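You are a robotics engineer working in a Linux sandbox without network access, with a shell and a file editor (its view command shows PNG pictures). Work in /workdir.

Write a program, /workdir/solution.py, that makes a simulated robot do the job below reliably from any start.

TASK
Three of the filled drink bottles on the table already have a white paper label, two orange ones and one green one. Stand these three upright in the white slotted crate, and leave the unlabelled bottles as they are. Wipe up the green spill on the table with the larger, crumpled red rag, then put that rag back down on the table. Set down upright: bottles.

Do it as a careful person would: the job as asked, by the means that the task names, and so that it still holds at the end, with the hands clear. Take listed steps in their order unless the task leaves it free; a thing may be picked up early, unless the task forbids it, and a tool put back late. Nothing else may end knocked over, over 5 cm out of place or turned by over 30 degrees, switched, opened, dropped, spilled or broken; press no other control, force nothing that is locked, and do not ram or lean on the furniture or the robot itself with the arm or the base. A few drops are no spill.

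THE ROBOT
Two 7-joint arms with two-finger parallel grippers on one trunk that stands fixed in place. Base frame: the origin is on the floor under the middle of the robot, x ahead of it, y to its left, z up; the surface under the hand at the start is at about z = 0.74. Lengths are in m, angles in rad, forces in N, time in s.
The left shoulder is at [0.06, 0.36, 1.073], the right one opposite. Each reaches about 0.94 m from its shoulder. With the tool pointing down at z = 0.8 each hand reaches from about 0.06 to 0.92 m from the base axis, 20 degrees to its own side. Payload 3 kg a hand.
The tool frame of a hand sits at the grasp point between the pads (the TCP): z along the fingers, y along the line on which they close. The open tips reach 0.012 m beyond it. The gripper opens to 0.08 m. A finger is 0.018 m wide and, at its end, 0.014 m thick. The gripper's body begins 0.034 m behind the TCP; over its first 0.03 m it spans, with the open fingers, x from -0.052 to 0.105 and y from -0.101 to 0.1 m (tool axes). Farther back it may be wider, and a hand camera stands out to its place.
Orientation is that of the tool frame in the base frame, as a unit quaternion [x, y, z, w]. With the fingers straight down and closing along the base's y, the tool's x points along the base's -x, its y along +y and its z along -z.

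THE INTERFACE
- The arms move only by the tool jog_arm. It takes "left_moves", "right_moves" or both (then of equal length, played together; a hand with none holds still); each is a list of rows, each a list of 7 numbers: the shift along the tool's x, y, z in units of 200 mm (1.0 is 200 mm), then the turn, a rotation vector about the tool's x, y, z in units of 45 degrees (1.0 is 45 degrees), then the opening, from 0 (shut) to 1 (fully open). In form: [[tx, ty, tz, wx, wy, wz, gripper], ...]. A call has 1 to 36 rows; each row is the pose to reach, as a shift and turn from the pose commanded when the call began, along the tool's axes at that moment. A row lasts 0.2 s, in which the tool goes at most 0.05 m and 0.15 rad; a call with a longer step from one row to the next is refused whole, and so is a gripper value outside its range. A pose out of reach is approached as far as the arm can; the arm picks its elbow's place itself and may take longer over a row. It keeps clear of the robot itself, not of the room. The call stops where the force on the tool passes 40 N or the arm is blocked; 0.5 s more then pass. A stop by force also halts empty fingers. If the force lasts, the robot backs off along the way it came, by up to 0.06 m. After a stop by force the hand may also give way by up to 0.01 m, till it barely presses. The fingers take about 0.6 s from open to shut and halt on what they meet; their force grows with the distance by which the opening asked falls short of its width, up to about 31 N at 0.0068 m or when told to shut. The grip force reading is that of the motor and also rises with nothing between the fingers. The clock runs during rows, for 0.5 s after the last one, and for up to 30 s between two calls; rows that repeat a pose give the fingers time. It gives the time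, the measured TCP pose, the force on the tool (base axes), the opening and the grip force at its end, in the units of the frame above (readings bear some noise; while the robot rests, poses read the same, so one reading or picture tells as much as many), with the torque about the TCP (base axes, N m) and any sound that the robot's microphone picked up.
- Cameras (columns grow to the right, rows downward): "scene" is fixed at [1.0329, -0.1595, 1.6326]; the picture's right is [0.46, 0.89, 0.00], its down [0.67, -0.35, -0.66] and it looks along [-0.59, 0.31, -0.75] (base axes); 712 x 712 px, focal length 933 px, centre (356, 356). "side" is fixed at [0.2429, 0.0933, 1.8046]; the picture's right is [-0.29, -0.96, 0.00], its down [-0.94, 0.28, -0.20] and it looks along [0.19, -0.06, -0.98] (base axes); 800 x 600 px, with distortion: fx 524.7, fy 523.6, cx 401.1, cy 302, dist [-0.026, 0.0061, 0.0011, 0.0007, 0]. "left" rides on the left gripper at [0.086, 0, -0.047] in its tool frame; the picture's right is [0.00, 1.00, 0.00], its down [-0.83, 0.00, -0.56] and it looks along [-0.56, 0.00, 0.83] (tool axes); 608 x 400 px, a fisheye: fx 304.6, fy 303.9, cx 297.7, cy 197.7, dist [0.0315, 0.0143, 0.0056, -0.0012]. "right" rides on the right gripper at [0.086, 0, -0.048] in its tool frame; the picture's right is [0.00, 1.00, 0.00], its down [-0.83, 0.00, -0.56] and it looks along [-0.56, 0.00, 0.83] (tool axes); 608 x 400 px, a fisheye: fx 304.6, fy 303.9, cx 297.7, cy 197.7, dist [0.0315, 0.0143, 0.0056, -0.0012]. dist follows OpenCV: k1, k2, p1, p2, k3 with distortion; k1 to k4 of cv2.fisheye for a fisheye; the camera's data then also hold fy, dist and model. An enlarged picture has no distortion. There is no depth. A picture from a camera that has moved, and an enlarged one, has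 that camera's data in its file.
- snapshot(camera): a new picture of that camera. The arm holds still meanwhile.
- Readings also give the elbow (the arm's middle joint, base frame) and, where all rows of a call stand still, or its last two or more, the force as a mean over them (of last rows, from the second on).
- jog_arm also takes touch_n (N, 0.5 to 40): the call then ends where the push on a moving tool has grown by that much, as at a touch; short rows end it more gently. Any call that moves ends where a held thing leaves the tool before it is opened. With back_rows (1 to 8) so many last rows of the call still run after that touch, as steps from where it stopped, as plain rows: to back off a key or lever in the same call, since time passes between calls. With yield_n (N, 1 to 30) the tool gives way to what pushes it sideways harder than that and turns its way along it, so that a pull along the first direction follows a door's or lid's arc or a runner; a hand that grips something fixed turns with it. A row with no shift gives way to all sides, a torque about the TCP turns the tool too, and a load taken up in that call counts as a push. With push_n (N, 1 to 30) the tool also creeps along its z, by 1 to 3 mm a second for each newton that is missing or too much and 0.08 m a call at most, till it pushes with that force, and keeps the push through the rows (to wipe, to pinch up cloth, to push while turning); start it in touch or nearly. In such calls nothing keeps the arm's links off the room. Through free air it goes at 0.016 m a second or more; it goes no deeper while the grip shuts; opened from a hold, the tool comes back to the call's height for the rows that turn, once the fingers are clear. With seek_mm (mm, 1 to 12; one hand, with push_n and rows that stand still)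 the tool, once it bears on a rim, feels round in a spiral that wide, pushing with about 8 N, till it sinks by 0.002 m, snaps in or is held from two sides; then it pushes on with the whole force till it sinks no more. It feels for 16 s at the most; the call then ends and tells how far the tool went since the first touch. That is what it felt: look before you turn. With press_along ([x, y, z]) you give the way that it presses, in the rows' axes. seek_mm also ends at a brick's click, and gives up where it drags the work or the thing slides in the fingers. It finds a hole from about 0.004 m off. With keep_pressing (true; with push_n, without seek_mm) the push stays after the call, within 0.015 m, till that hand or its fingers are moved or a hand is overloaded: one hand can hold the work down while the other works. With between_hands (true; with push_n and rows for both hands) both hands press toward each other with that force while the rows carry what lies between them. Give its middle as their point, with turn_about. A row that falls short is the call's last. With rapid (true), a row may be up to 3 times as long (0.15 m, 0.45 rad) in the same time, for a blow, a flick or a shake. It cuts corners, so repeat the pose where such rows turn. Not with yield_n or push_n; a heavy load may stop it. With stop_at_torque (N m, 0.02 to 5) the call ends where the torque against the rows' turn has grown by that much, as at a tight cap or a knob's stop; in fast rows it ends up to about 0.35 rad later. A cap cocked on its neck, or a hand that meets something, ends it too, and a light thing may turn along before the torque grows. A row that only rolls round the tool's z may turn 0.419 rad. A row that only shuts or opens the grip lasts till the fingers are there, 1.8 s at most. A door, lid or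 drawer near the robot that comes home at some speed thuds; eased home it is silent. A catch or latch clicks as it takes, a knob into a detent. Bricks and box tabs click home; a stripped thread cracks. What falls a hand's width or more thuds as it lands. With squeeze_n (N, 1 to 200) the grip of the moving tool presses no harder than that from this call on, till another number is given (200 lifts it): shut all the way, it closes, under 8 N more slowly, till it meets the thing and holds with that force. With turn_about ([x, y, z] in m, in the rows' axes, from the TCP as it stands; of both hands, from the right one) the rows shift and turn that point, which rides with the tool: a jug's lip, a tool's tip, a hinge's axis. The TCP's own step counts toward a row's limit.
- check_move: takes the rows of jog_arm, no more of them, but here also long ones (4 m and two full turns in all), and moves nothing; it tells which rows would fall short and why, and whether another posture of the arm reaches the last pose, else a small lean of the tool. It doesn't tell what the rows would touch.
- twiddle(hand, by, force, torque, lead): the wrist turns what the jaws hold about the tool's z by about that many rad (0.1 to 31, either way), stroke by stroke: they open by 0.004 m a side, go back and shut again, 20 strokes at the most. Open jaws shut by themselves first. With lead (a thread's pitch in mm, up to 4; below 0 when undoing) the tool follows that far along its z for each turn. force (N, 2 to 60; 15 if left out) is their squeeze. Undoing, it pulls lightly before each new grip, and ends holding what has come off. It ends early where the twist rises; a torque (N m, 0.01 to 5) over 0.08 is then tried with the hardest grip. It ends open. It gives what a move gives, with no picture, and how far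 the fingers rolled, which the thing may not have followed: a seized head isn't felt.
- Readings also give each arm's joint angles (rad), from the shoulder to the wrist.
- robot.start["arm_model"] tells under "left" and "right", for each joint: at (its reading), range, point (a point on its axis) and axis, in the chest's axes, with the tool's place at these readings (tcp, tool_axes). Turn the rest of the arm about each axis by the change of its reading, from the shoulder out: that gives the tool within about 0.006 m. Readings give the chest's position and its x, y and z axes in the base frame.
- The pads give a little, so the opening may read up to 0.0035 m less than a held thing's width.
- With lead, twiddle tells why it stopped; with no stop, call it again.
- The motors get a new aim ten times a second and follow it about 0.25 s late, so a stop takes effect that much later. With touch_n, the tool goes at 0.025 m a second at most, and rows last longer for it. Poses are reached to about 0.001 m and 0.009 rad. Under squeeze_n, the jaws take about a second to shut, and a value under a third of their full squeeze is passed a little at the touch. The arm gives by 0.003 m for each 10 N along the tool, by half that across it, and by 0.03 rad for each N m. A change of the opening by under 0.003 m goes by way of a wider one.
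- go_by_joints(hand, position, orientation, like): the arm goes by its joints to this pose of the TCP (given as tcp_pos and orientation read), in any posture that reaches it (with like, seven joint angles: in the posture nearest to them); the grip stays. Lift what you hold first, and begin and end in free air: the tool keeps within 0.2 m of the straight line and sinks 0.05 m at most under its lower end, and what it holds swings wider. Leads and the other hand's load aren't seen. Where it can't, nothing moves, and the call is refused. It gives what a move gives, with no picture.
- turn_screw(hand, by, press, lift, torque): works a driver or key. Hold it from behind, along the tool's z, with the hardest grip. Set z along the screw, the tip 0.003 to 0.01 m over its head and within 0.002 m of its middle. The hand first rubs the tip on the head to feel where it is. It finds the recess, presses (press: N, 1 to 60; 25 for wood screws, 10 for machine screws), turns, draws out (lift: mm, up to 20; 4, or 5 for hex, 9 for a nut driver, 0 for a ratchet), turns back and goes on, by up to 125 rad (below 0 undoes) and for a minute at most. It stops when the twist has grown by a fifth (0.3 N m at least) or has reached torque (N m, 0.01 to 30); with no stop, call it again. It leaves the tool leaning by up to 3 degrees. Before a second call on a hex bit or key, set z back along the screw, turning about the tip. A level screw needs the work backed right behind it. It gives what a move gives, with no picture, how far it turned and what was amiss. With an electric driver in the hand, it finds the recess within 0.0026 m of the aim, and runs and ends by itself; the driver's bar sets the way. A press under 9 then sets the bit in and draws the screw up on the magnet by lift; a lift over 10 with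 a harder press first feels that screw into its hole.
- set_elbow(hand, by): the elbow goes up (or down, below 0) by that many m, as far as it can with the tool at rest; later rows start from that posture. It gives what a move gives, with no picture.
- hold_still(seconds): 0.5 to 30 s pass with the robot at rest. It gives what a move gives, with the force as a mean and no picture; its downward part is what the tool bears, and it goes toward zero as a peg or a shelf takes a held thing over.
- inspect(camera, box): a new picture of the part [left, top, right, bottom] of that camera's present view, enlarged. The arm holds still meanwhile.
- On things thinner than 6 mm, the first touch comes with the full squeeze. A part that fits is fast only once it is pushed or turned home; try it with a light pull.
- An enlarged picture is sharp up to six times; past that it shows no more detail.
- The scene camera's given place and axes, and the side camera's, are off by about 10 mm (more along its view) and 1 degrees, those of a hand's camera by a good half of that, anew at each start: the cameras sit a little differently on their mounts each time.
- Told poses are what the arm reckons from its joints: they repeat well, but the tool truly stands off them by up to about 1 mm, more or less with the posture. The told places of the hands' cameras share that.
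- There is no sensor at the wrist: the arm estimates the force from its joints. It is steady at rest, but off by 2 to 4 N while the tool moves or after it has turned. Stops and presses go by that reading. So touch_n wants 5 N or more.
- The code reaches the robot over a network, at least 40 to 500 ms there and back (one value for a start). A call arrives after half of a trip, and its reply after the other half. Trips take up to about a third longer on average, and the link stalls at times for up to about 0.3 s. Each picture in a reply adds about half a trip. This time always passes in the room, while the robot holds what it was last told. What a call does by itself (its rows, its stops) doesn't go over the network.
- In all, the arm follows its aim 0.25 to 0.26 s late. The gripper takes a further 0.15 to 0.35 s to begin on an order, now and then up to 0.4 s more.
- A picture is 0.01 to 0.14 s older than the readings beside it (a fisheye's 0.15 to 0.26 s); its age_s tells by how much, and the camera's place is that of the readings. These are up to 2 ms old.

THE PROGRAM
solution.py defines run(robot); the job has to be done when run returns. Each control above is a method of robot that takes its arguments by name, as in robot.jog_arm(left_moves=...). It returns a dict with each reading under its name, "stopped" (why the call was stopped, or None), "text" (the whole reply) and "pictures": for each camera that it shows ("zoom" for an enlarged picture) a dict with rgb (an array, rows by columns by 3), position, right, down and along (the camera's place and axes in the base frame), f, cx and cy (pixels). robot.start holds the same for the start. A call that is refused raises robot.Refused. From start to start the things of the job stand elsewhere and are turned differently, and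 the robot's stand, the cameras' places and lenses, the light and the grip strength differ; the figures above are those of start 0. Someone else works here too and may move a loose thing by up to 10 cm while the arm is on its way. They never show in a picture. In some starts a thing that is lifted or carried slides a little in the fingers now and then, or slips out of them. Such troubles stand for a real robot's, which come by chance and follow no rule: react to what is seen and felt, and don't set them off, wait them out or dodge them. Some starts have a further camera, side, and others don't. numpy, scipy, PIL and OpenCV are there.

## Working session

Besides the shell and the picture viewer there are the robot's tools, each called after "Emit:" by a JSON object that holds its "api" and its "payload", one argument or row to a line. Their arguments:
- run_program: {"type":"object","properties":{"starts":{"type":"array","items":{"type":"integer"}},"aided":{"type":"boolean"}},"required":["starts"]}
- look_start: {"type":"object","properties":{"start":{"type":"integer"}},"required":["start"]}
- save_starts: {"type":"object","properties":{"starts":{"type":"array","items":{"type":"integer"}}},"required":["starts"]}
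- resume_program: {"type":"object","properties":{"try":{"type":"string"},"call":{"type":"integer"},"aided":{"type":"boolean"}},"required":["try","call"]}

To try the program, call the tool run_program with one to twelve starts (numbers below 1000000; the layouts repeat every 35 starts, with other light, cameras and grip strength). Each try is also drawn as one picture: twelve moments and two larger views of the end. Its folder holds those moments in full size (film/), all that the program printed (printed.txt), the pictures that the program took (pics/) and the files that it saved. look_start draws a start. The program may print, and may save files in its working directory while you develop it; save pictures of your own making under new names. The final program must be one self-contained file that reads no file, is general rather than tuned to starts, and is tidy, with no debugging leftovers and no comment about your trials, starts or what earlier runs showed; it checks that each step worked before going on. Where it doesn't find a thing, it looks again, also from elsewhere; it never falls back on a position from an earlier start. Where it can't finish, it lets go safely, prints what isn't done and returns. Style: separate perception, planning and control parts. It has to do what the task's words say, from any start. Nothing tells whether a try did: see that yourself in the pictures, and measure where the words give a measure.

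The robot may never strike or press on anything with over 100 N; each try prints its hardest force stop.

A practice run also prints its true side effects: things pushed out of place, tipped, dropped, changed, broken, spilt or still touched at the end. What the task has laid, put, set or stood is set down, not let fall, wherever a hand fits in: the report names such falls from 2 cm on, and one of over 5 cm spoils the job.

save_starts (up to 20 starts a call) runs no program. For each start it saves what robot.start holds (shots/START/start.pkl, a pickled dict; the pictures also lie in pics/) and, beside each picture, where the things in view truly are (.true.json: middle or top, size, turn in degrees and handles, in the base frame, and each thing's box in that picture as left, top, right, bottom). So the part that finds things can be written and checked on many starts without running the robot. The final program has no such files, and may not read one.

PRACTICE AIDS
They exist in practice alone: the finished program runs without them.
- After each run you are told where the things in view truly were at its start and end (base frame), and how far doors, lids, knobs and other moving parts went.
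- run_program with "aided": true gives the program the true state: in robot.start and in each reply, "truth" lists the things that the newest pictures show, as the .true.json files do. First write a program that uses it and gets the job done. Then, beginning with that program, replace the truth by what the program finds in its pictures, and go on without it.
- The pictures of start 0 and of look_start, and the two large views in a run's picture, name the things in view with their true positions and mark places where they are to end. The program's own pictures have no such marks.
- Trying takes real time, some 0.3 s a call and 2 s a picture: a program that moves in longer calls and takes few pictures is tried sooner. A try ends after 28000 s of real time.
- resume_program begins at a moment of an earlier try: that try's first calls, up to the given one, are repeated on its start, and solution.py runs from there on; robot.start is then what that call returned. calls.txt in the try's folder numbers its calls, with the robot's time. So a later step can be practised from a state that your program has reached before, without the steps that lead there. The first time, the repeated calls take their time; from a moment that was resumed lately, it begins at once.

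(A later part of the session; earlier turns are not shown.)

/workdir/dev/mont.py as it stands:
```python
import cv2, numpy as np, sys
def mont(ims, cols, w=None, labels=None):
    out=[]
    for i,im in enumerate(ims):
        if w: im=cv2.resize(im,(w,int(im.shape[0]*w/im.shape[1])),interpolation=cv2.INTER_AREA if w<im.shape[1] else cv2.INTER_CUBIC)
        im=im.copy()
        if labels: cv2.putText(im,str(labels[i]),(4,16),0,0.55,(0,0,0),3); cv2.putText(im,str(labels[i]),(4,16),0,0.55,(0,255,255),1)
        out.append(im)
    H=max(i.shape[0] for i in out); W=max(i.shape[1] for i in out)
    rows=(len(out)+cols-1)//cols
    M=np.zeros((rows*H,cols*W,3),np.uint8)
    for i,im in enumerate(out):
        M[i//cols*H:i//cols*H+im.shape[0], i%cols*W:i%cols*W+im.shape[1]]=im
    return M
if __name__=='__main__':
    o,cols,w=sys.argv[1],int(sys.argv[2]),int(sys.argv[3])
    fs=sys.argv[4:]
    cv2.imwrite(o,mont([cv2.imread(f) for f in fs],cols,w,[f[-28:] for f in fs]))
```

```bash
cd /workdir && cat parts/d_more.py parts/f_plan.py
```

```text
def sector_points(xy, heights):
    """Points on a bottle's wall: a row for each height, a column for each sector."""
    return lifted(xy + BOTTLE_RADIUS * heading(SECTORS), TABLE_Z + np.array(heights)[:, None])


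def sectors_in_sight(camera, xy, others, crate):
    """The sectors of a bottle in which a camera at this place could tell paper from drink."""
    points = sector_points(xy, [LABEL_BAND[0] - 0.004])[0]
    rays = camera - points
    facing = (rays[:, :2] * heading(SECTORS)).sum(1) > 0.22 * length(rays)
    near = [b for b in others if length(b.xy - xy) < 0.25]
    return facing & (length(rays) < 0.72) & ~hidden(camera, points, near, crate)


def read_label(view, bottle, others, crate):
    """How many sectors in a row show white paper below drink, and which sectors are bare."""
    nothing = 0, np.zeros(len(SECTORS), bool)
    in_sight = sectors_in_sight(view.position, bottle.xy, others, crate)
    in_sight &= view.sample(sector_points(bottle.xy, LABEL_BAND + DRINK_BAND))[1].all(0)
    if in_sight.sum() < SECTORS_TO_TELL:
        return nothing
    xy = fit_cap(view, bottle.xy, bottle.floor)
    if xy is None or length(xy - bottle.xy) > 0.018:
        return nothing

    def saturation_and_light(band):
        *_, most, least = channels(view.sample(sector_points(xy, np.linspace(*band, 9)))[0].mean(0))
        return 1 - least / np.maximum(most, 1e-3), most

    (band, light), (drink, _) = saturation_and_light(LABEL_BAND), saturation_and_light(DRINK_BAND)
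    paper = in_sight & (band < 0.2) & (band < 0.42 * drink) & (drink > 0.22) & (light > 0.45)
    runs, _ = ndimage.label(np.tile(paper, 2))
    return np.bincount(runs)[1:].max(initial=0), in_sight & (band > 0.25) & (band > 0.6 * drink)


def table_colours(views, grid, z, bottles, crate):
    """For each view, its colours on a level near the table and where nothing hides that level."""
    coarse = lifted(grid.xy[::4, ::4], z)
    for view in views:
        colour, seen = view.sample(lifted(grid.xy, z))
        blocked = hidden(view.position, coarse.reshape(-1, 3), bottles, crate)
        blocked = cv2.resize(blocked.reshape(coarse.shape[:2]).astype(np.float32), seen.shape[::-1])
        yield colour, seen & (blocked < 0.3)


def table_map(views, grid, z, bottles, crate, feature):
    """The mean of a feature over the views with a free sight of each cell, and how many have."""
    total, count = 0.0, 0
    for colour, seen in table_colours(views, grid, z, bottles, crate):
        total, count = total + feature(colour) * seen, count + seen.astype(int)
    return total / np.maximum(count, 1), count


@dataclass
class Patch:
    """Something flat on the table, as the cells that it covers."""
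    cells: np.ndarray
    area: float
    folds: float = 0.0

    @property
    def xy(self):
        return self.cells.mean(0)

    @property
    def yaw(self):
        return bearing(np.linalg.eigh(np.cov(self.cells.T))[1][:, 1])


def rag_features(colour):
    """Where the cloth is red, and how deep the shadows of its folds are."""
    red = is_red(colour)
    light = np.log(cv2.GaussianBlur(colour[..., 0], (0, 0), 0.8) + 0.05)
    shadow = cv2.morphologyEx(light, cv2.MORPH_BLACKHAT, np.ones((7, 7), np.uint8))
    inner = cv2.erode(red.astype(np.uint8), np.ones((7, 7), np.uint8))
    return np.array([red, shadow * inner])


def find_rags(views, bottles, crate):
    """The red rags, the largest and most crumpled first."""
    grid = Grid(WORK_AREA, 0.003)
    (red, shadow), _ = table_map(views, grid, TABLE_Z + 0.01, bottles, crate, rag_features)
    mask = cv2.morphologyEx((red >= 0.5).astype(np.uint8), cv2.MORPH_CLOSE, grid.disc(0.007))
    mask = cv2.morphologyEx(mask, cv2.MORPH_OPEN, grid.disc(0.007))
    rags = [Patch(grid.xy[blob], blob.sum() * grid.cell ** 2, shadow[blob].mean())
            for blob in grid.blobs(mask, 0.003)]
    return sorted(rags, key=lambda rag: -rag.area * (0.1 + rag.folds))


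def shows_rag(view, rag):
    """Whether the rag still lies where it was found."""
    colour, seen = view.sample(lifted(rag.cells[None], TABLE_Z + 0.01))
    return seen.any() and is_red(colour)[seen].mean() > 0.75


def holds_rag(view, tool):
    """Whether red cloth hangs from the fingertips of a lifted hand."""
    below = np.array([[(0.012, y, z) for y in np.linspace(-0.008, 0.008, 7)]
                      for z in np.linspace(0.0, 0.03, 10)])
    return is_red(view.sample(below @ tool_axes(tool).T + tool[:3])[0]).mean() > 0.3


def stain_features(colour):
    """How green each place is, whether it is the deep green of a thing, and whether plain cloth."""
    red, green, blue, most, least = channels(cv2.GaussianBlur(colour, (0, 0), 1.0))
    greenness = (green - np.maximum(red, blue)) / np.maximum(green, 0.3)
    return np.array([np.clip(greenness, 0.0, 0.2), (greenness > 0.1) & (blue < 0.55 * green),
                     (least > 0.55) & (least > 0.9 * most)])


def find_spills(views, bottles, crate, grid=None, least_area=1.5e-4):
    """Pale green patches with plain tablecloth round them, the largest first."""
    grid = grid or Grid(WORK_AREA, 0.002)
    (green, deep, cloth), count = table_map(views, grid, TABLE_Z, bottles, crate, stain_features)
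    for bottle in bottles:
        green[length(grid.xy - bottle.xy) < 1.5 * BOTTLE_RADIUS] = 0.0
    mask = cv2.morphologyEx((green > 0.065).astype(np.uint8), cv2.MORPH_CLOSE, grid.disc(0.006))
    spills = []
    for blob in grid.blobs(mask, least_area):
        distance = cv2.distanceTransform((~blob).astype(np.uint8), cv2.DIST_L2, 3) * grid.cell
        around = (distance > 0.008) & (distance < 0.025) & (count > 0)
        if around.any() and deep[blob].mean() < 0.15 and cloth[around].mean() > 0.6:
            spills.append(Patch(grid.xy[blob], blob.sum() * grid.cell ** 2))
    return spills


class FreeTable:
    """How far each place is from everything but bare tablecloth and the given patches."""

    def __init__(self, views, bottles, crate, patches):
        self.grid = grid = Grid(WORK_AREA, 0.004)
        (*_, cloth), _ = table_map(views, grid, TABLE_Z, bottles, crate, stain_features)
        ignored = np.zeros(cloth.shape, np.uint8)
        for patch in patches:
            ignored[tuple(((patch.cells - grid.origin) / grid.cell).astype(int).T)] = 1
        bare = (cloth >= 0.5) | (cv2.dilate(ignored, grid.disc(0.018)) > 0)
        bare = cv2.morphologyEx(bare.astype(np.uint8), cv2.MORPH_CLOSE, grid.disc(0.009))
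        bare[crate.outside(grid.xy) < 0] = 0
        for bottle in bottles:
            bare[length(grid.xy - bottle.xy) < 1.5 * BOTTLE_RADIUS] = 0
        self.distance = cv2.distanceTransform(bare, cv2.DIST_L2, 5) * grid.cell

    def room(self, xy):
        return self.grid.read(self.distance, xy)


class Scene:
    """What is known about the things on the table."""

    def __init__(self):
        self.views, self.bottles = [], []
        self.crate = self.crate_was_empty = None

    def update(self, views):
        """Find the crate and the bottles anew; a bottle that has not moved keeps its record."""
        self.views = list(views)
        self.crate = find_crate(views, self.crate)
        known, self.bottles = self.bottles, find_bottles(views, self.crate)
        if self.crate_was_empty is None and self.crate is not None:
            self.crate_was_empty = not any(b.in_crate for b in self.bottles)
        for bottle in self.bottles:
            for old in known:
                if old.colour == bottle.colour and length(old.xy - bottle.xy) < 0.02:
                    bottle.paper, bottle.bare = old.paper, old.bare
            if bottle.in_crate and self.crate_was_empty:
                bottle.paper = LABEL_SECTORS
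        for view in views:
            self.read_labels(view)

    def read_labels(self, view):
        for bottle in self.bottles:
            if not bottle.labelled:
                paper, bare = read_label(view, bottle, self.others(bottle), self.crate)
                bottle.paper, bottle.bare = max(bottle.paper, paper), bottle.bare | bare

    def crate_seems_moved(self, view):
        return find_crate([view], self.crate).moved_from(self.crate)

    def others(self, bottle):
        return [b for b in self.bottles if b is not bottle]

    def labelled(self):
        """The bottles with a label, no more of a colour than the task names."""
        found = sorted((b for b in self.bottles if b.labelled), key=lambda b: (not b.in_crate, -b.paper))
        return [b for colour, count in LABELLED.items()
                for b in [b for b in found if b.colour == colour][:count]]

    def waiting(self):
        """The labelled bottles that are not yet in the crate, the farthest first."""
        return sorted((b for b in self.labelled() if not b.in_crate), key=lambda b: -b.xy[0])

    def missing_colours(self):
        found = [b.colour for b in self.labelled()]
        return [colour for colour, count in LABELLED.items() if found.count(colour) < count]

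    def gap(self, bottle):
        """The free space between a bottle and the nearest one without a label."""
        return min((length(b.xy - bottle.xy) for b in self.others(bottle) if not b.labelled),
                   default=1.0) - 2 * BOTTLE_RADIUS

    def suspects(self):
        """Bottles that may still turn out labelled: those with a glimpse of paper or apart first."""
        colours = self.missing_colours()
        bottles = [b for b in self.bottles if b.colour in colours and not b.labelled
                   and (b.paper or b.room_for_label().any())]
        return sorted(bottles, key=lambda b: -min(self.gap(b), 0.05) - 0.005 * b.paper)

    def only_candidate(self):
        """The one free-standing bottle whose hidden side can bear the missing label, if any."""
        bottles = [b for b in self.suspects() if self.gap(b) > 0.02 and b.bare.mean() > 0.4]
        return bottles[0] if len(bottles) == 1 else None


# ======================================================================================
# PLANNING
# ======================================================================================

GRIP_HEIGHT = BOTTLE_HEIGHT - 0.014
HOVER_Z = TABLE_Z + BOTTLE_HEIGHT + 0.068
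CARRY_Z = TABLE_Z + BOTTLE_HEIGHT + GRIP_HEIGHT + 0.03
TRAVEL_Z = TABLE_Z + BOTTLE_HEIGHT + 0.10
RAG_CARRY_Z = TABLE_Z + 0.17
PINCH_Z = TABLE_Z + TIP_LENGTH + 0.001
WIPE_Z = TABLE_Z + TIP_LENGTH + 0.006
CAP_OPENING = 2 * CAP_RADIUS + 0.022

# Poses of the left hand from which the cameras see the table; the right hand mirrors them.
SURVEY = [pose((0.38, 0.22), 1.22, 0, deg(22)), pose((0.55, 0.26), 1.18, 0, deg(20)),
          pose((0.70, 0.18), 1.22, 0, deg(7))]
SECOND_SURVEY = [pose((0.68, 0.36), 1.15, deg(-25), deg(15)), pose((0.52, 0.15), 1.30, 0, deg(25)),
                 pose((0.40, 0.38), 1.20, deg(-25), deg(20))]
PARK = pose((0.42, 0.42), 1.15)


def mirrored(tool, hand):
    return tool * [1, SIDE[hand], 1, SIDE[hand], 1]


def box_points(*spans):
    """Points on the faces of a box, at most 12 mm apart."""
    ticks = [np.linspace(a, b, int(np.ceil(abs(b - a) / 0.012)) + 1) for a, b in spans]
    points = np.array(list(itertools.product(*ticks)))
    return points[np.isclose(points[..., None], spans).any((1, 2))]


HAND_BODY = np.concatenate([
    box_points((-0.025, 0.025), (-0.102, 0.102), (-0.070, -0.034)),
    box_points((-0.035, 0.035), (-0.104, 0.104), (-0.105, -0.070)),
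    box_points((-0.053, -0.025), (-0.024, 0.024), (-0.085, -0.034)),
    box_points((0.066, 0.112), (-0.020, 0.020), (-0.085, -0.034)),
    box_points((0.035, 0.066), (-0.010, 0.010), (-0.105, -0.065)),
    box_points((-0.050, 0.050), (-0.050, 0.050), (-0.280, -0.105))[::3]])


def finger_points(opening):
    inner = opening / 2
    finger = np.concatenate([box_points((-0.009, 0.009), (inner, inner + 0.015), (-0.006, TIP_LENGTH)),
                             box_points((-0.011, 0.011), (inner + 0.01, inner + 0.027), (-0.034, -0.015))])
    return np.concatenate([finger, finger * [1, -1, 1]])


def placed(points, tool):
    """Points of the tool frame in the base frame."""
    return points @ tool_axes(tool).T + tool[:3]


def clearance(points, bottles, crate):
    """The least distance of the points from the bottles and the crate's wall, 0.05 at most."""
    points = points[points[:, 2] < TABLE_Z + BOTTLE_HEIGHT + 0.05]

    def distance(beside, above):
        apart = np.hypot(np.maximum(beside, 0), np.maximum(above, 0))
        return np.min(apart + np.minimum(np.maximum(beside, above), 0), initial=0.05)

    height = points[:, 2] - TABLE_Z
    least = distance(np.abs(crate.outside(points[:, :2], height) + RIM_WIDTH / 2) - RIM_WIDTH / 2,
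                     height - CRATE_HEIGHT)
    near = [b.xy for b in bottles if len(points) and length(b.xy - points[0, :2]) < 0.3]
    if near:
        radial = cdist(points[:, :2], near).min(1)
        least = min(least, distance(radial - BOTTLE_RADIUS, height - SHOULDER_HEIGHT - 0.005),
                    distance(radial - CAP_RADIUS, height - BOTTLE_HEIGHT - 0.005))
    return least


def stretch(hand, tool):
    """The distance from the shoulder to the wrist."""
    along = tool_axes(tool)[:, 2]
    offset = tool[:3] - WRIST_BEHIND_TCP * along - SHOULDER[hand]
    return np.hypot(offset @ along, length(np.cross(offset, along)) - WRIST_OFFSET)


def reach_cost(hand, *tools):
    """Zero for easy poses, growing where the arm is stretched or folded, infinite beyond."""
    stretches = [stretch(hand, tool) for tool in tools]
    if max(stretches) > 0.708 or min(stretches) < 0.228:
        return np.inf
    return ramp(max(stretches), 0.66, 0.71) ** 2 + ramp(min(stretches), 0.28, 0.23) ** 2


def clearance_cost(room):
    return np.inf if room < 0.003 else 4 * ramp(room, 0.016, 0.003) ** 2


def wrist_yaws(hand, xy, step=15):
    """The yaws that the last joint allows at this place."""
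    return bearing(xy - SHOULDER[hand][:2]) + SIDE[hand] * deg(np.arange(90, -196, -step))


def matching_yaws(hand, xy, yaw, period):
    """The yaws that the last joint allows here and that equal this one but for whole periods."""
    limits = wrist_yaws(hand, xy)
    return [y for y in yaw + period * np.arange(-3, 4) if limits.min() <= y <= limits.max()]


def cheapest(options):
    """The items of (cost, item) pairs that are possible at all, the cheapest first."""
    return [item for cost, item in sorted(options, key=lambda o: o[0]) if np.isfinite(cost)]


def route(start, goal, z=TRAVEL_Z):
    """Waypoints that go straight up, across no lower than z, and straight down."""
    return [at_height(start, max(start[2], z)), at_height(goal, max(goal[2], z)), goal]


def plan_label_views(scene, bottle, now):
    """Hands and poses for looking at the sides of a bottle that may still bear a label."""
    open_sectors = bottle.room_for_label()
    farthest = max([b.xy[0] for b in scene.bottles] + [scene.crate.xy[0] + CRATE_RIM[1]]) + 0.03
    options = []
    for azimuth, elevation in itertools.product(deg(np.arange(0, 360, 15)), deg([38, 48, 58])):
        camera = lifted(bottle.xy + 0.26 / np.tan(elevation) * heading(azimuth), TRAVEL_Z + 0.06)
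        in_sight = sectors_in_sight(camera, bottle.xy, scene.others(bottle), scene.crate)
        overlap = ndimage.convolve1d(in_sight * 1.0, np.ones(LABEL_SECTORS), mode="wrap")
        gain = (ramp(overlap, 1, SECTORS_TO_TELL + 3) * open_sectors).sum() / max(open_sectors.sum(), 1)
        if gain < 0.1 or any(length(view.position - camera) < 0.06 for view in scene.views):
            continue
        for hand, pitch in itertools.product(HANDS, deg([0, 20, 40])):
            for yaw in wrist_yaws(hand, camera[:2], 30):
                tool = pose(camera, camera[2], yaw, pitch)
                tool[:3] -= tool_axes(tool) @ CAMERA_PLACE
                ends = (lifted(bottle.xy, TABLE_Z + np.array([0.04, BOTTLE_HEIGHT])) - camera)
                ends = ends @ tool_axes(tool) @ CAMERA_AXES.T / length(ends)[:, None]
                in_picture = (np.abs(ends[:, 0]) < 0.68) & (np.abs(ends[:, 1] + 0.16) < 0.3)
                if (in_picture.all() and ends[:, 2].min() > 0 and min(tool[0], camera[0] + 0.07) > 0.25
                        and SIDE[hand] * tool[1] > -0.2 and placed(HAND_BODY, tool)[:, 0].max() < farthest):
                    effort = 0.06 * abs(yaw - now[hand][3]) + 0.3 * length(tool[:3] - now[hand][:3])
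                    crossing = ramp(-SIDE[hand] * tool[1], 0.1, 0.3)
                    options.append((effort + crossing + 0.3 * reach_cost(hand, tool) - gain, (hand, tool)))
    return cheapest(options)


def cap_grips(hand, xy, floor, pitch, yaw_before, bottles, crate):
    """(cost, pose) for each way to hold the cap of a bottle that stands at this place."""
    shape = np.concatenate([finger_points(CAP_OPENING), HAND_BODY])
    for yaw in wrist_yaws(hand, xy):
        tool = pose(xy, floor + GRIP_HEIGHT, yaw, pitch)
        cost = reach_cost(hand, tool, at_height(tool, CARRY_Z)) + 0.15 * abs(yaw - yaw_before)
        if np.isfinite(cost):
            yield cost + clearance_cost(clearance(placed(shape, tool), bottles, crate)), tool


def crate_places(hand, held, bottles, crate):
    """(cost, pose) for ways to stand a bottle, held in this pose, on the crate's floor."""
    spots = [crate.xy + np.array(spot) @ crate.axes for spot in itertools.product(
        np.linspace(-1, 1, 7) * (CRATE_FLOOR[0] - 0.06), np.linspace(-1, 1, 5) * (CRATE_FLOOR[1] - 0.055))]
    standing = [b.xy for b in bottles] or [[np.inf, np.inf]]
    options = []
    for spot in spots:
        room = cdist([spot], standing).min()
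        passing = cdist(np.linspace(held[:2], spot, 25), standing).min()
        if room > 2 * BOTTLE_RADIUS + 0.02:
            cost = ramp(room, 0.10, 0.06) + ramp(passing, 0.07, 0.02) + length(spot - held[:2])
            far = ramp(length(spot - SHOULDER[hand][:2]), 0.74, 0.95)
            options.append((cost + far, (cost, spot)))
    return [(cost + more, tool) for cost, spot in cheapest(options)[:5]
            for more, tool in cap_grips(hand, spot, TABLE_Z + CRATE_FLOOR_HEIGHT, held[4], held[3],
                                        bottles, crate)]


def plan_transfers(scene, bottle):
    """Ways to take a bottle by its cap into the crate: (hand, grip pose, set-down pose)."""
    others, options = scene.others(bottle), []
    for hand, pitch in itertools.product(HANDS, deg([0, 10, 20, 30, 40, -12])):
        grips = sorted(cap_grips(hand, bottle.xy, bottle.floor, pitch, 0.0, others, scene.crate),
                       key=lambda o: o[0])
        for cost, grip in grips[:1]:
            places = sorted(crate_places(hand, grip, others, scene.crate), key=lambda o: o[0])
            for more, place in places[:2]:
                crossing = ramp(-SIDE[hand] * np.array([grip[1], place[1]]), 0.0, 0.5).sum()
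                options.append((cost + more + crossing + abs(pitch), (hand, grip, place)))
    return cheapest(options)


def plan_rag_grips(scene, hand, rag):
    """Poses for pinching the rag across its middle."""
    shape = np.concatenate([finger_points(FULL_OPENING), HAND_BODY])
    options = []
    for along, across, skew, pitch in itertools.product(
            np.arange(-0.06, 0.061, 0.015), (0.0, -0.02, 0.02), deg([0, -20, 20, -45, 45, 90]),
            deg([0, 12])):
        xy = rag.xy + along * heading(rag.yaw) + across * heading(rag.yaw + np.pi / 2)
        if length(rag.cells - xy).min() > 0.004:
            continue
        for yaw in matching_yaws(hand, xy, rag.yaw + skew, np.pi):
            tool = pose(xy, PINCH_Z, yaw, pitch)
            cost = (reach_cost(hand, tool, at_height(tool, TRAVEL_Z)) + 15 * abs(along) + 30 * abs(across)
                    + abs(skew) + 5 * pitch + 0.1 * abs(yaw))
            if np.isfinite(cost):
                room = clearance(placed(shape, tool), scene.bottles, scene.crate)
                options.append((cost + clearance_cost(0.5 * room), tool))
    return cheapest(options)


def rag_outline(rag, grip):
    """Points that cover the rag, in the frame of the tool that holds it."""
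    cells = rag.cells[::max(1, len(rag.cells) // 150)]
    return (lifted(cells, grip[2]) - grip[:3]) @ tool_axes(grip)


def plan_wipes(scene, free, hand, held, outline, spill):
    """Paths that sweep the rag to and fro over the whole spill and keep it off other things."""
    options = []
    for yaw in wrist_yaws(hand, spill.xy):
        axes = heading(yaw + deg([0, 90]))
        cells = (spill.cells - spill.xy) @ axes.T
        low, high = cells.min(0) - [0.0, 0.02], cells.max(0) + [0.0, 0.02]
        lanes = np.linspace(low[0], high[0], max(3, int(np.ceil((high[0] - low[0]) / 0.04)) + 1))
        corners = [(0.8 * lane, end) for i, lane in enumerate(lanes) for end in (low[1], high[1])[::(-1) ** i]]
        path = [pose(spill.xy + corner @ axes, WIPE_Z, yaw, held[4]) for corner in np.array(corners)]
        swept = np.concatenate([placed(outline, tool) for tool in path])
        room = min(clearance(placed(HAND_BODY, tool), scene.bottles, scene.crate) for tool in path)
        cost = (reach_cost(hand, *path) + clearance_cost(0.5 * room) + 0.15 * abs(yaw - held[3])
                + 10 * ramp(free.room(swept[:, :2]), 0.03, 0.0).mean())
        options.append((cost, path))
    return cheapest(options)


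def plan_close_views(hand, xy):
    """Poses from which a hand's camera has this place of the table in the open part of its view."""
    options = []
    for yaw, aside, z in itertools.product(deg([0, -30, 30, -60, 60]), (0.0, 0.1, 0.2), (0.03, 0.12)):
        tool = pose(xy + [0.0, SIDE[hand] * aside] + 0.06 * heading(yaw), TRAVEL_Z + z, yaw, deg(20))
        options.append((reach_cost(hand, tool) + 0.2 * abs(yaw) + aside + z
                        + ramp(-SIDE[hand] * tool[1], 0.0, 0.3) + ramp(tool[0], 0.35, 0.2), tool))
    return cheapest(options)


def plan_rag_places(scene, free, hand, held, outline, home, spill):
    """Poses for laying the rag on bare table, near where it lay and off the wiped place."""
    shape = np.concatenate([finger_points(FULL_OPENING), HAND_BODY])
    spots = Grid.around(home, 0.3, 0.025).xy.reshape(-1, 2)
    options = []
    for xy in spots[free.room(spots) > 0.05]:
        for yaw in wrist_yaws(hand, xy, 30):
            tool = pose(xy, WIPE_Z, yaw, held[4])
            covered = placed(outline, tool)[:, :2]
            cost = (2 * length(xy - home) + 0.15 * abs(yaw - held[3])
                    + 2 * ramp(free.room(covered).min(), 0.045, 0.0)
                    + 2 * ramp(length(covered - spill.xy).min(), 0.08, 0.0))
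            options.append((cost + reach_cost(hand, tool, at_height(tool, TRAVEL_Z)), tool))
    return (tool for tool in cheapest(options)
            if clearance(placed(shape, tool), scene.bottles, scene.crate) > 0.025)
```

```bash
cd /workdir && cat parts/g_control.py
```

```text
# ======================================================================================
# CONTROL
# ======================================================================================

ROW_SHIFT, ROW_TURN, ROWS_PER_CALL = 0.04, 0.125, 22
TOUCH_N = 6.0


class Setback(Exception):
    """A step did not work out; the robot has to look again before it goes on."""


class Arms:
    """Moves the hands to poses, works the grippers and takes calibrated pictures."""

    def __init__(self, robot):
        self.robot = robot
        self.readings = {}
        self.now = {hand: np.zeros(5) for hand in HANDS}
        self.asked_opening = dict.fromkeys(HANDS, FULL_OPENING)
        self.mounts = {}
        self._note(robot.start)

    def _note(self, reply):
        self.readings.update(reply)
        for hand in HANDS:
            axes, last_yaw = self._axes(hand), self.now[hand][3]
            yaw = last_yaw + wrap(np.arctan2(-axes[0, 1], axes[1, 1]) - last_yaw)
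            self.now[hand] = np.array([*self.readings[hand + "_tcp_pos"], yaw,
                                       np.arctan2(axes[2, 0], -axes[2, 2])])
        return reply["stopped"]

    def _axes(self, hand):
        return Rotation.from_quat(self.readings[hand + "_orientation"]).as_matrix()

    def opening(self, hand):
        return self.readings[hand + "_opening"]

    def _steps(self, hand, waypoints, shift=ROW_SHIFT, turn=ROW_TURN):
        """Poses along the waypoints that lie no farther apart than this."""
        steps, last = [], self.now[hand]
        for goal in waypoints:
            size = max(length((goal - last)[:3]) / shift, length((goal - last)[3:]) / turn)
            steps.extend(np.linspace(last, goal, int(np.ceil(size)) + 1)[1:])
            last = goal
        return steps or [last]

    def _rows(self, hand, steps):
        axes, rows, turn = self._axes(hand), [], np.zeros(3)
        for step in steps:
            short = Rotation.from_matrix(axes.T @ tool_axes(step)).as_rotvec()
            long = short * (1 - 2 * np.pi / max(length(short), 1e-9))
            turn = short if length(short - turn) <= length(long - turn) else long
            shift = axes.T @ (step - self.now[hand])[:3]
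            rows.append([*(shift / 0.2).tolist(), *(turn / deg(45)).tolist(),
                         self.asked_opening[hand] / FULL_OPENING])
        return rows

    def _jog(self, steps, **options):
        """Play the steps of one hand or both; gives the reason if they were stopped."""
        count = max(map(len, steps.values()))
        steps = {hand: s + s[-1:] * (count - len(s)) for hand, s in steps.items()}
        for first in range(0, count, ROWS_PER_CALL):
            if any(len(self._steps(hand, [s[first]], 0.049, 0.148)) > 1 for hand, s in steps.items()):
                raise Setback("an arm could not follow its path")
            rows = {hand + "_moves": self._rows(hand, s[first:first + ROWS_PER_CALL])
                    for hand, s in steps.items()}
            stopped = self._note(self.robot.jog_arm(**rows, **options))
            if stopped:
                return stopped
        return None

    def can_follow(self, hand, waypoints):
        steps = self._steps(hand, waypoints, 0.2, 0.6)
        try:
            reply = self.robot.check_move(**{hand + "_moves": self._rows(hand, steps[:36])})
        except self.robot.Refused:
            return False
        return "fall short" not in reply["text"]

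    def move_both(self, waypoints, shift=ROW_SHIFT):
        """Move through free air, and make sure that the hands have arrived."""
        for _ in range(3):
            stopped = self._jog({hand: self._steps(hand, w, shift) for hand, w in waypoints.items()})
            if stopped:
                raise Setback(f"a move was cut short ({stopped})")
            misses = {hand: w[-1] - self.now[hand] for hand, w in waypoints.items()}
            waypoints = {hand: waypoints[hand][-1:] for hand, miss in misses.items()
                         if length(miss[:3]) > 0.005 or length(miss[3:]) > 0.04}
            if not waypoints:
                return
        raise Setback("a hand did not get where it was sent")

    def move(self, hand, waypoints, shift=ROW_SHIFT):
        self.move_both({hand: waypoints}, shift)

    def travel(self, hand, goal, z=TRAVEL_Z):
        self.move(hand, route(self.now[hand], goal, z))

    def rise(self, hand, z, shift=ROW_SHIFT):
        if self.now[hand][2] < z - 0.005:
            self.move(hand, [at_height(self.now[hand], z)], shift)

    def park(self, hand):
        if length(self.now[hand] - mirrored(PARK, hand)) > 0.05:
            self.travel(hand, mirrored(PARK, hand))

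    def feel_towards(self, hand, goal, expected_z=-np.inf, shift=0.005):
        """Move slowly until something is touched or the goal is reached.

        The force reading drifts, so a touch above the expected height counts only if it repeats.
        """
        last_touch = np.full(3, np.inf)
        for _ in range(8):
            touched = self._jog({hand: self._steps(hand, [goal], shift)}, touch_n=TOUCH_N)
            here = self.now[hand][:3]
            if not touched or here[2] < expected_z + 0.003 or length(here - last_touch) < 0.004:
                return
            last_touch = here

    def grip(self, hand, opening):
        """Open or shut the fingers; gives the opening that they reach."""
        self.asked_opening[hand] = opening
        self._note(self.robot.jog_arm(**{hand + "_moves": [[0.0] * 6 + [opening / FULL_OPENING]]}))
        return self.opening(hand)

    def shoot(self, hand):
        picture = self.robot.snapshot(camera=hand)["pictures"][hand]
        return Shot(picture, self.now[hand][:3], self._axes(hand), self.opening(hand))

    def look(self, hand):
        return View(self.shoot(hand), self.mounts[hand])

    def look_around(self, stations, laden=None):
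        """Views of both cameras from each station; the first round also calibrates them.

        A laden hand keeps its pitch. A hand that has been at work goes ahead of the other.
        """
        def goal(hand, station):
            return np.append(mirrored(station, hand)[:4], self.now[hand][4] if hand == laden else station[4])

        if self.now["left"][0] + self.now["right"][0] > stations[0][0] + stations[-1][0]:
            stations = stations[::-1]
        for hand in sorted(HANDS, key=lambda hand: SIDE[hand] * self.now[hand][1]):
            if SIDE[hand] * self.now[hand][1] < 0.1 or abs(self.now[hand][3]) > deg(45):
                self.travel(hand, goal(hand, stations[0]))
        shots = {hand: [] for hand in HANDS}
        for station in stations:
            self.move_both({hand: route(self.now[hand], goal(hand, station)) for hand in HANDS})
            for hand in HANDS:
                shots[hand].append(self.shoot(hand))
        self.mounts = self.mounts or {hand: calibrate_mount(shots[hand]) for hand in HANDS}
        return [View(shot, self.mounts[hand]) for hand in HANDS for shot in shots[hand]]


def other(hand):
    return HANDS[1 - HANDS.index(hand)]


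class Job:
    """The steps of the task, each checked, and tried again from a fresh look where it fails."""

    def __init__(self, robot):
        self.arms = Arms(robot)
        self.scene = Scene()
        self.troubles = (Setback, robot.Refused)
        self.surveys = itertools.cycle([SURVEY, SURVEY + SECOND_SURVEY])
        self.spill = self.rag_home = None
        self.held = None
        self.wiped = False
        self.open_steps = ["stand the labelled bottles in the crate", "wipe up the spill",
                           "put the rag back on the table"]

    def do(self):
        stations = SURVEY
        for _ in range(14):
            try:
                self.survey(stations)
                if not self.next_step():
                    return
                stations = SURVEY
            except self.troubles as trouble:
                print(f"Looking again: {trouble}.")
                stations = next(self.surveys)
                self.let_go()

    def next_step(self):
        """Do the first thing that the last survey shows to be undone; False if there is none."""
        bottles_done = sum(b.in_crate for b in self.scene.labelled()) == sum(LABELLED.values())
        rag, stain = self.large_rag(self.scene.views), self.stain(self.scene.views)
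        wiped = self.wiped and stain is None
        rag_down = wiped and rag is not None and self.lies_on_table(rag)
        self.open_steps = [step for step, done in (
            ("stand the labelled bottles in the crate", bottles_done), ("wipe up the spill", wiped),
            ("put the rag back on the table", rag_down)) if not done]
        if not bottles_done:
            self.crate_bottles()
        elif not rag_down:
            if rag is None or self.spill is None:
                raise Setback("the large rag or the spill is not to be seen")
            self.use_rag(rag, None if wiped else stain or self.spill)
        return bool(self.open_steps)

    def survey(self, stations):
        for hand in HANDS:
            if self.arms.opening(hand) < FULL_OPENING - 0.003:
                self.arms.rise(hand, HOVER_Z)
                self.arms.grip(hand, FULL_OPENING)
        self.scene.update(self.arms.look_around(stations))
        if self.scene.crate is None:
            raise Setback("the crate is not to be seen")

    def choose(self, options, path_of, what):
        """The first option (hand, poses...) whose path the arm can follow, the other arm parked."""
        for option in itertools.islice(options, 12):
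            self.arms.park(other(option[0]))
            if self.arms.can_follow(option[0], path_of(*option)):
                return option
        raise Setback(f"found no way to {what}")

    def way_to(self, hand, tool):
        return route(self.arms.now[hand], tool)

    def let_go(self):
        """Set down whatever is held where it was taken, and lift the hands clear."""
        try:
            if self.held is not None:
                (hand, grip), self.held = self.held, None
                if self.arms.opening(hand) > 0.001:
                    if length((self.arms.now[hand] - grip)[:2]) > 0.01:
                        self.arms.travel(hand, at_height(grip, CARRY_Z), CARRY_Z)
                    self.arms.feel_towards(hand, at_height(grip, grip[2] - 0.004), grip[2])
                self.arms.grip(hand, min(self.arms.opening(hand) + 0.025, FULL_OPENING))
            for hand in HANDS:
                self.arms.rise(hand, TRAVEL_Z, 0.02)
        except self.troubles as trouble:
            print(f"While letting go: {trouble}.")

    # The bottles

    def crate_bottles(self):
        self.find_labels()
        if not self.scene.waiting():
            bottle = self.scene.only_candidate()
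            if bottle is None:
                raise Setback("no further bottle with a label is to be seen")
            bottle.paper = SECTORS_TO_TELL
        while self.scene.waiting():
            self.crate_bottle(self.scene.waiting()[0])

    def find_labels(self):
        """Look round the likeliest bottles until all the labels have been seen."""
        scene, examined = self.scene, []
        while len(examined) < 8:
            suspects = [b for b in scene.suspects() if b not in examined]
            if not suspects:
                break
            examined.append(suspects[0])
            self.examine(suspects[0])

    def examine(self, bottle):
        for _ in range(5):
            views = plan_label_views(self.scene, bottle, self.arms.now)
            if bottle.labelled or not views:
                return
            hand, tool = self.choose(views, self.way_to, "look at a bottle")
            self.arms.travel(hand, tool)
            self.scene.views.append(self.arms.look(hand))
            self.scene.read_labels(self.scene.views[-1])

    def crate_bottle(self, bottle):
        def whole_way(hand, grip, place):
            return self.way_to(hand, grip) + route(grip, place, CARRY_Z)

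        hand, grip, place = self.choose(plan_transfers(self.scene, bottle), whole_way,
                                        "take a bottle to the crate")
        self.grip_cap(hand, grip, bottle)
        self.stand_in_crate(hand, place, bottle)

    def grip_cap(self, hand, grip, bottle):
        arms, scene = self.arms, self.scene
        arms.asked_opening[hand] = CAP_OPENING
        arms.travel(hand, at_height(grip, HOVER_Z))
        view = arms.look(hand)
        xy = fit_cap(view, bottle.xy, bottle.floor)
        if xy is None or length(xy - bottle.xy) > 0.015:
            raise Setback("the bottle is not where it was")
        bottle.xy = grip[:2] = xy
        arms.move(hand, [at_height(grip, grip[2] + 0.04)], 0.02)
        arms.feel_towards(hand, grip, grip[2])
        if arms.now[hand][2] > grip[2] + 0.004:
            raise Setback("the hand met something on its way down to the cap")
        self.held = hand, grip
        if not fits_cap(arms.grip(hand, 0.0)):
            raise Setback("the fingers did not close on the cap")

    def stand_in_crate(self, hand, place, bottle):
        arms, scene = self.arms, self.scene
        scene.bottles.remove(bottle)
        arms.travel(hand, at_height(place, CARRY_Z), CARRY_Z)
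        self.expect_cap(hand)
        if scene.crate_seems_moved(arms.look(hand)):
            scene.update(arms.look_around(SURVEY[:2], laden=hand))
            places = cheapest(crate_places(hand, arms.now[hand], scene.bottles, scene.crate))
            _, place = self.choose(((hand, p) for p in places), self.way_to, "reach into the crate")
            arms.travel(hand, at_height(place, CARRY_Z), CARRY_Z)
        arms.feel_towards(hand, at_height(place, place[2] - 0.012), place[2])
        self.expect_cap(hand)
        if arms.now[hand][2] > place[2] + 0.025:
            raise Setback("the bottle met something above the crate's floor")
        arms.grip(hand, CAP_OPENING)
        self.held = None
        bottle.xy, bottle.floor = place[:2], TABLE_Z + CRATE_FLOOR_HEIGHT
        scene.bottles.append(bottle)
        arms.rise(hand, TRAVEL_Z, 0.025)
        if fit_cap(arms.look(hand), bottle.xy, bottle.floor) is None:
            raise Setback("the bottle does not stand where it was set down")

    def expect_cap(self, hand):
        if self.arms.opening(hand) < CAP_RADIUS:
            raise Setback("the bottle slipped out of the fingers")

    # The rag and the spill

    def large_rag(self, views):
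        rags = find_rags(views, self.scene.bottles, self.scene.crate)
        return next((rag for rag in rags if rag.folds > 0.02), None)

    def stain(self, views):
        """What there is of the spill; once wiped, smaller remains count too."""
        bottles, crate = self.scene.bottles, self.scene.crate
        if self.rag_home is None:
            self.spill = next(iter(find_spills(views, bottles, crate)), self.spill)
            return self.spill
        area = Grid.around(self.spill.xy, np.sqrt(self.spill.area) + 0.07, 0.002)
        rests = find_spills(views, bottles, crate, area, 0.3e-4)
        return Patch(np.concatenate([r.cells for r in rests]), sum(r.area for r in rests)) if rests else None

    def lies_on_table(self, rag):
        return (self.scene.crate.outside(rag.cells, 0.0) > 0).mean() > 0.9

    def use_rag(self, rag, stain):
        """Take the rag, wipe until no stain is seen, and lay the rag down."""
        arms, scene = self.arms, self.scene
        free = FreeTable(scene.views, scene.bottles, scene.crate, [rag, self.spill])
        hand, outline = self.pick_up_rag(rag, free)
        for _ in range(3):
            if stain is not None:
                self.wipe(hand, plan_wipes(scene, free, hand, self.held[1], outline, stain))
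                stain = self.stain([self.look_closely(other(hand), self.spill.xy)])
        places = plan_rag_places(scene, free, hand, self.held[1], outline, self.rag_home, self.spill)
        _, place = self.choose(((hand, p) for p in places), self.way_to, "lay the rag down")
        self.lower_rag(hand, place)
        arms.grip(hand, FULL_OPENING)
        self.held = None
        arms.rise(hand, TRAVEL_Z, 0.025)

    def look_closely(self, hand, xy):
        _, tool = self.choose(((hand, p) for p in plan_close_views(hand, xy)), self.way_to, "take a look")
        self.arms.travel(hand, tool)
        return self.arms.look(hand)

    def pick_up_rag(self, rag, free):
        arms, scene = self.arms, self.scene
        hands = sorted(HANDS, key=lambda h: length(self.spill.xy - SHOULDER[h][:2]))
        hands = [h for h in hands if plan_wipes(scene, free, h, np.zeros(5), np.zeros((1, 3)), self.spill)]
        grips = ((h, grip) for h in hands for grip in plan_rag_grips(scene, h, rag)[:6])
        hand, grip = self.choose(grips, self.way_to, "take the rag")
        arms.travel(hand, at_height(grip, RAG_CARRY_Z))
        if not shows_rag(arms.look(hand), rag):
            raise Setback("the rag is not where it was")
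        self.ease_down(hand, grip)
        if self.rag_home is None:
            self.rag_home = rag.xy
        self.held = hand, grip
        arms.grip(hand, 0.0)
        arms.rise(hand, RAG_CARRY_Z, 0.025)
        self.expect_rag(hand)
        return hand, rag_outline(rag, grip)

    def ease_down(self, hand, tool):
        """Lower the hand to the table, the last part slowly and only till it bears on the cloth."""
        self.arms.move(hand, [at_height(tool, tool[2] + 0.025)], 0.025)
        self.arms.feel_towards(hand, tool, tool[2] + 0.004, 0.002)
        if self.arms.now[hand][2] > tool[2] + 0.02:
            raise Setback("the hand met something on its way down to the table")

    def expect_rag(self, hand):
        if not holds_rag(self.arms.look(hand), self.arms.now[hand]):
            raise Setback("the rag is not in the fingers")

    def lower_rag(self, hand, tool):
        self.arms.travel(hand, at_height(tool, RAG_CARRY_Z))
        self.expect_rag(hand)
        self.ease_down(hand, tool)

    def wipe(self, hand, paths):
        _, path = self.choose(((hand, p) for p in paths),
                              lambda _, path: self.way_to(hand, path[0]) + path[1:], "wipe the spill")
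        self.lower_rag(hand, path[0])
        self.arms.move(hand, [at_height(tool, self.arms.now[hand][2]) for tool in path[1:]], 0.014)
        self.wiped = True
        self.arms.rise(hand, RAG_CARRY_Z, 0.03)
        self.expect_rag(hand)


def run(robot):
    job = Job(robot)
    try:
        job.do()
    finally:
        job.let_go()
        print("Not done: " + "; ".join(job.open_steps) + "." if job.open_steps else "The job is done.")
```

```bash
cd /workdir && ls . dev runs 2>/dev/null; for f in dev/build.sh dev/tail.py dev/ed.py dev/sum.sh dev/f.sh dev/sh.py dev/sp.py dev/t_st.py dev/x_wipe.py; do echo "=== $f"; cat $f; done
```

```text
.:
dev
out
parts
parts_v1
pics
runs
shots
solution.py
start0

dev:
aided1.py
build.sh
cam0.py
data.py
ed.py
f.sh
lib0.py
mont.py
overview.py
sh.py
slips.py
sol.py
sol_v2_good.py
sp.py
sp2.py
sum.sh
t_cal.py
t_cr.py
t_lab.py
t_map.py
t_more.py
t_ortho.py
t_plan.py
t_st.py
t_unwrap.py
tail.py
ud.py
x_wipe.py

runs:
003_start0
004_start0
005_start13
005_start29
005_start5
005_start7
006_start36
006_start38
006_start45
006_start46
006_start49
006_start51
006_start53
006_start61
006_start65
006_start68
007_start70
007_start75
007_start77
007_start81
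008_start106
008_start107
008_start108
008_start109
008_start115
008_start118
008_start120
008_start121
008_start131
008_start134
008_start135
008_start138
009_start70
010_start146
010_start148
010_start149
010_start150
010_start152
010_start156
010_start157
010_start159
010_start160
010_start161
010_start162
010_start163
=== dev/build.sh
cd /workdir; cat parts/*.py > dev/sol.py; cat dev/sol.py dev/tail.py $1 > solution.py
=== dev/tail.py


# ---------------- dev logging
import pickle as _pk, time as _tm
_SHOTS=[]; _run=run
class _Spy:
    def __init__(s,r): s._r=r; s.start=r.start; s.Refused=r.Refused; s.st=dict(r.start); s.n=0
    def __getattr__(s,name):
        f=getattr(s._r,name)
        def call(**kw):
            s.n+=1
            try: r=f(**kw)
            except s.Refused as e: print('#',s.n,name,'REFUSED',e); raise
            if name=='snapshot':
                import sys
                fr=sys._getframe(1); names=[]
                while fr: names.append(fr.f_code.co_name); fr=fr.f_back
                tag=[n for n in names if n not in('shoot','look','<listcomp>')][0]
                _SHOTS.append((tag,kw['camera'],r['pictures'][kw['camera']],{k:v for k,v in s.st.items() if k not in('pictures','truth','arm_model')},r.get('truth')))
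                print('#',s.n,'snap',len(_SHOTS)-1,tag,kw['camera'])
            elif name=='check_move': print('#',s.n,'check',r['text'][:150])
            else:
                s.st.update(r)
                for h in HANDS:
                    if h+'_moves' in kw:
                        A=Rotation.from_quat(r[h+'_orientation']).as_matrix()
                        print('#',s.n,'t',r['time'],h,len(kw[h+'_moves']),{k:v for k,v in kw.items() if 'moves' not in k} or '',r[h+'_tcp_pos'],'y%.0f p%.0f'%(np.degrees(np.arctan2(-A[0,1],A[1,1])),np.degrees(np.arctan2(A[2,0],-A[2,2]))),'F',r[h+'_ft_force'],'op',r[h+'_opening'],r[h+'_gripper_force'],(r['stopped'] or '')[:110],[(k,v) for k,v in r.items() if 'sound' in k or 'hear' in k or 'micro' in k] or '')
            return r
        return call
_upd=Scene.update
def _u(self,views):
    _upd(self,views); print('# scene',self.crate,len(self.bottles),[(b.xy.round(3).tolist(),b.colour,int(b.paper),round(float(self.gap(b)),3)) for b in self.bottles if b.paper or self.gap(b)>0.015])
Scene.update=_u
_ex=Job.examine
def _e(self,b):
    print('# examine',b.xy.round(3),b.colour,b.paper); r=_ex(self,b); print('# examined',b.paper,b.room_for_label().sum()); return r
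Job.examine=_e
def run(robot):
    try: _run(_Spy(robot))
    finally:
        _pk.dump(_SHOTS,open('shots.pkl','wb')); print(' '*3000)
=== dev/ed.py
def sub(f,a,b,n=1):
    s=open('parts/'+f).read(); assert s.count(a)>=1,(f,a); assert n!=1 or s.count(a)==1,(f,a,s.count(a)); open('parts/'+f,'w').write(s.replace(a,b))
def between(f,a,b,new):
    s=open('parts/'+f).read(); assert s.count(a)==1,(f,a,s.count(a)); i=s.index(a); j=s.index(b,i+1) if b else len(s); open('parts/'+f,'w').write(s[:i]+new+s[j:])
=== dev/sum.sh
for d in runs/$1_*; do echo "== $d $(grep -c 'snap.*look_around' $d/printed.txt) survey pics, $(grep -c 'snap.*examine' $d/printed.txt) examine, $(grep -c 'snap.*look_closely' $d/printed.txt) close"; grep -v '^#' $d/printed.txt | sed 's/  */ /g' | cut -c1-170 | uniq -c | grep -v '^ *[0-9]* *$'; done
=== dev/f.sh
sed 's/  */ /g; s/, /,/g; s/stopped in row/SR/; s/the force on the tool//; s/np.float64//g; s/changed by as much.*/touch/; s/every row is in reach/ok/' | cut -c1-${1:-190}
=== dev/sh.py
import sys,pickle,cv2,numpy as np; sys.path.insert(0,'dev')
from mont import mont
# sh.py cols width run:idx,idx ...
ims=[];lb=[]
for a in sys.argv[3:]:
    r,idx=a.split(':'); S=pickle.load(open('runs/'+r+'/shots.pkl','rb'))
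    for i in idx.split(','):
        s=S[int(i)]; ims.append(s[2]['rgb'][...,::-1]); lb.append('%s %s %s %s'%(r[4:],i,s[0],s[1]))
cv2.imwrite('out/m1.png',mont(ims,int(sys.argv[1]),int(sys.argv[2]),lb))
=== dev/sp.py
from ud import *
def one(d):
    s,L=loadrun(d); C,B=truth(s); xy=C.xy+[0.347-0.766,-0.16-0.222]; g=Grid.around(xy,0.08,0.0012); ims=[]
    A=[l for l in L if l[0]=='look_around']; K=[l for l in L if l[0]=='look_closely'] or A
    for part in (A[:6],K[:1],K[-1:],A[-6:]):
        l=min(part,key=lambda l:length(l[2].tcp[:2]-xy)); v=View(l[2],l[3])
        ims.append(np.clip(v.sample(lifted(g.xy,TABLE_Z))[0]*190,0,255).astype(np.uint8)[...,::-1])
    return s,np.vstack(ims)
if __name__=='__main__':
    R=pmap(one,dirs(sys.argv[1])); cv2.imwrite('out/m1.png',mont([r[1] for r in R],12,None,[r[0] for r in R]))
=== dev/t_st.py
from ud import *
def one(d):
    s,L=loadrun(d); C,B=truth(s); xy=C.xy+[0.347-0.766,-0.16-0.222]; g=Grid.around(xy,0.13,0.002); o=[]
    A=[l for l in L if l[0]=='look_around']; K=[l for l in L if l[0]=='look_closely']
    for part in [[k] for k in K]+[A[-6:]]:
        V=[View(l[2],l[3]) for l in part]
        (gr,deep,cloth),n=table_map(V,g,TABLE_Z,[],C,stain_features)
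        near=length(g.xy-xy)<.06
        o.append('%.3f/%.3f c%.2f a%.2f %s'%(gr[near].max(),gr[~near].max(),cloth[near].mean(),(gr[near]>.03).sum()*.04,[round(float(p.area)*1e4,1) for p in find_spills(V,[],C,g,0.3e-4)]))
    return '%d %s'%(s,' | '.join(o))
if __name__=='__main__': print('\n'.join(pmap(one,dirs(sys.argv[1]))))
=== dev/x_wipe.py

def _run(robot):
    a=Arms(robot); a.asked_opening['right']=0.0; a.now['right'][3]=wrap(a.now['right'][3])
    sp=np.array([0.347,-0.16]); yaw=deg(100)
    def peek():
        a.travel('right',pose((0.30,-0.42),1.0,yaw),RAG_CARRY_Z)
        a.travel('left',pose((0.40,-0.05),1.02,deg(-30),deg(25))); s=a.shoot('left'); a.travel('left',pose((0.40,0.25),1.05,deg(-30),deg(25)))
        v=View(s,(np.eye(3),s.camera_axes@(s.tcp-s.picture['position'])))
        print('SPILL',[(p.xy.round(3),round(p.area*1e4,1)) for p in find_spills([v],[],None,Grid.around(sp,0.12,0.002),0.2e-4)])
    peek()
    for z in (0.79,0.772,0.762,0.757):
        print('Z',z)
        a.travel('right',pose(sp+[0.045,0],0.80,yaw),RAG_CARRY_Z)
        a.move('right',[pose(sp+[0.045,0],z,yaw),pose(sp-[0.045,0],z,yaw)],0.012)
        peek()
```

```bash
cd /workdir && cat dev/ud.py; cat dev/sp2.py
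```

```text
import sys,json,glob,pickle,time,cv2,numpy as np
sys.path.insert(0,'dev')
import sol
from sol import *
from mont import mont
def truth(s):
    T={}
    for f in glob.glob(f'shots/{s%35}/pics/*.true.json'):
        J=json.load(open(f)); J=J if isinstance(J,list) else J.get('things',J)
        for t in J:
            if t['name'] in('labelled bottle','white crate'): T[(t['name'],tuple(t.get('centre',t.get('top'))))]=t
    c=[t for t in T.values() if t['name']=='white crate'][0]
    return Crate(np.array(c['top'][:2]),0.0),[(np.array(t['centre'][:2]),deg(t['yaw']-90)) for t in T.values() if t['name']!='white crate']
def shot(c,p,st): return Shot(p,np.array(st[c+'_tcp_pos']),Rotation.from_quat(st[c+'_orientation']).as_matrix(),st[c+'_opening'])
def loadrun(d):
    S=[x for x in pickle.load(open(d+'/shots.pkl','rb')) if x[1] in HANDS]
    first=[x for x in S if x[0] in('look_around','start','near','far')][:6]
    M={h:calibrate_mount([shot(c,p,st) for tag,c,p,st,tr in first if c==h]) for h in HANDS}
    return int(d.split('start')[1]),[(tag,c,shot(c,p,st),M[c]) for tag,c,p,st,tr in S]
def dirs(pat): return sorted(d[:-10] for d in glob.glob('runs/'+pat+'_start*/shots.pkl'))
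def pmap(f,xs):
    import multiprocessing as mp
    cv2.setNumThreads(1)
    with mp.Pool(min(8,mp.cpu_count())) as p: return p.map(f,xs,1)
from ud import *
ims=[];lb=[]
for d in sys.argv[1:]:
    s,L=loadrun('runs/'+d); C,B=truth(s); xy=C.xy+[0.347-0.766,-0.16-0.222]; g=Grid.around(xy,0.16,0.001)
    for l in [l for l in L if l[0]=='look_closely']:
        c=cv2.GaussianBlur(View(l[2],l[3]).sample(lifted(g.xy,TABLE_Z))[0],(0,0),1); m=c.mean(-1,keepdims=True)
        ims.append(np.clip((m+3*(c-m))*190,0,255).astype(np.uint8)[...,::-1]); lb.append(s)
cv2.imwrite('out/m1.png',mont(ims,5,None,lb))
```

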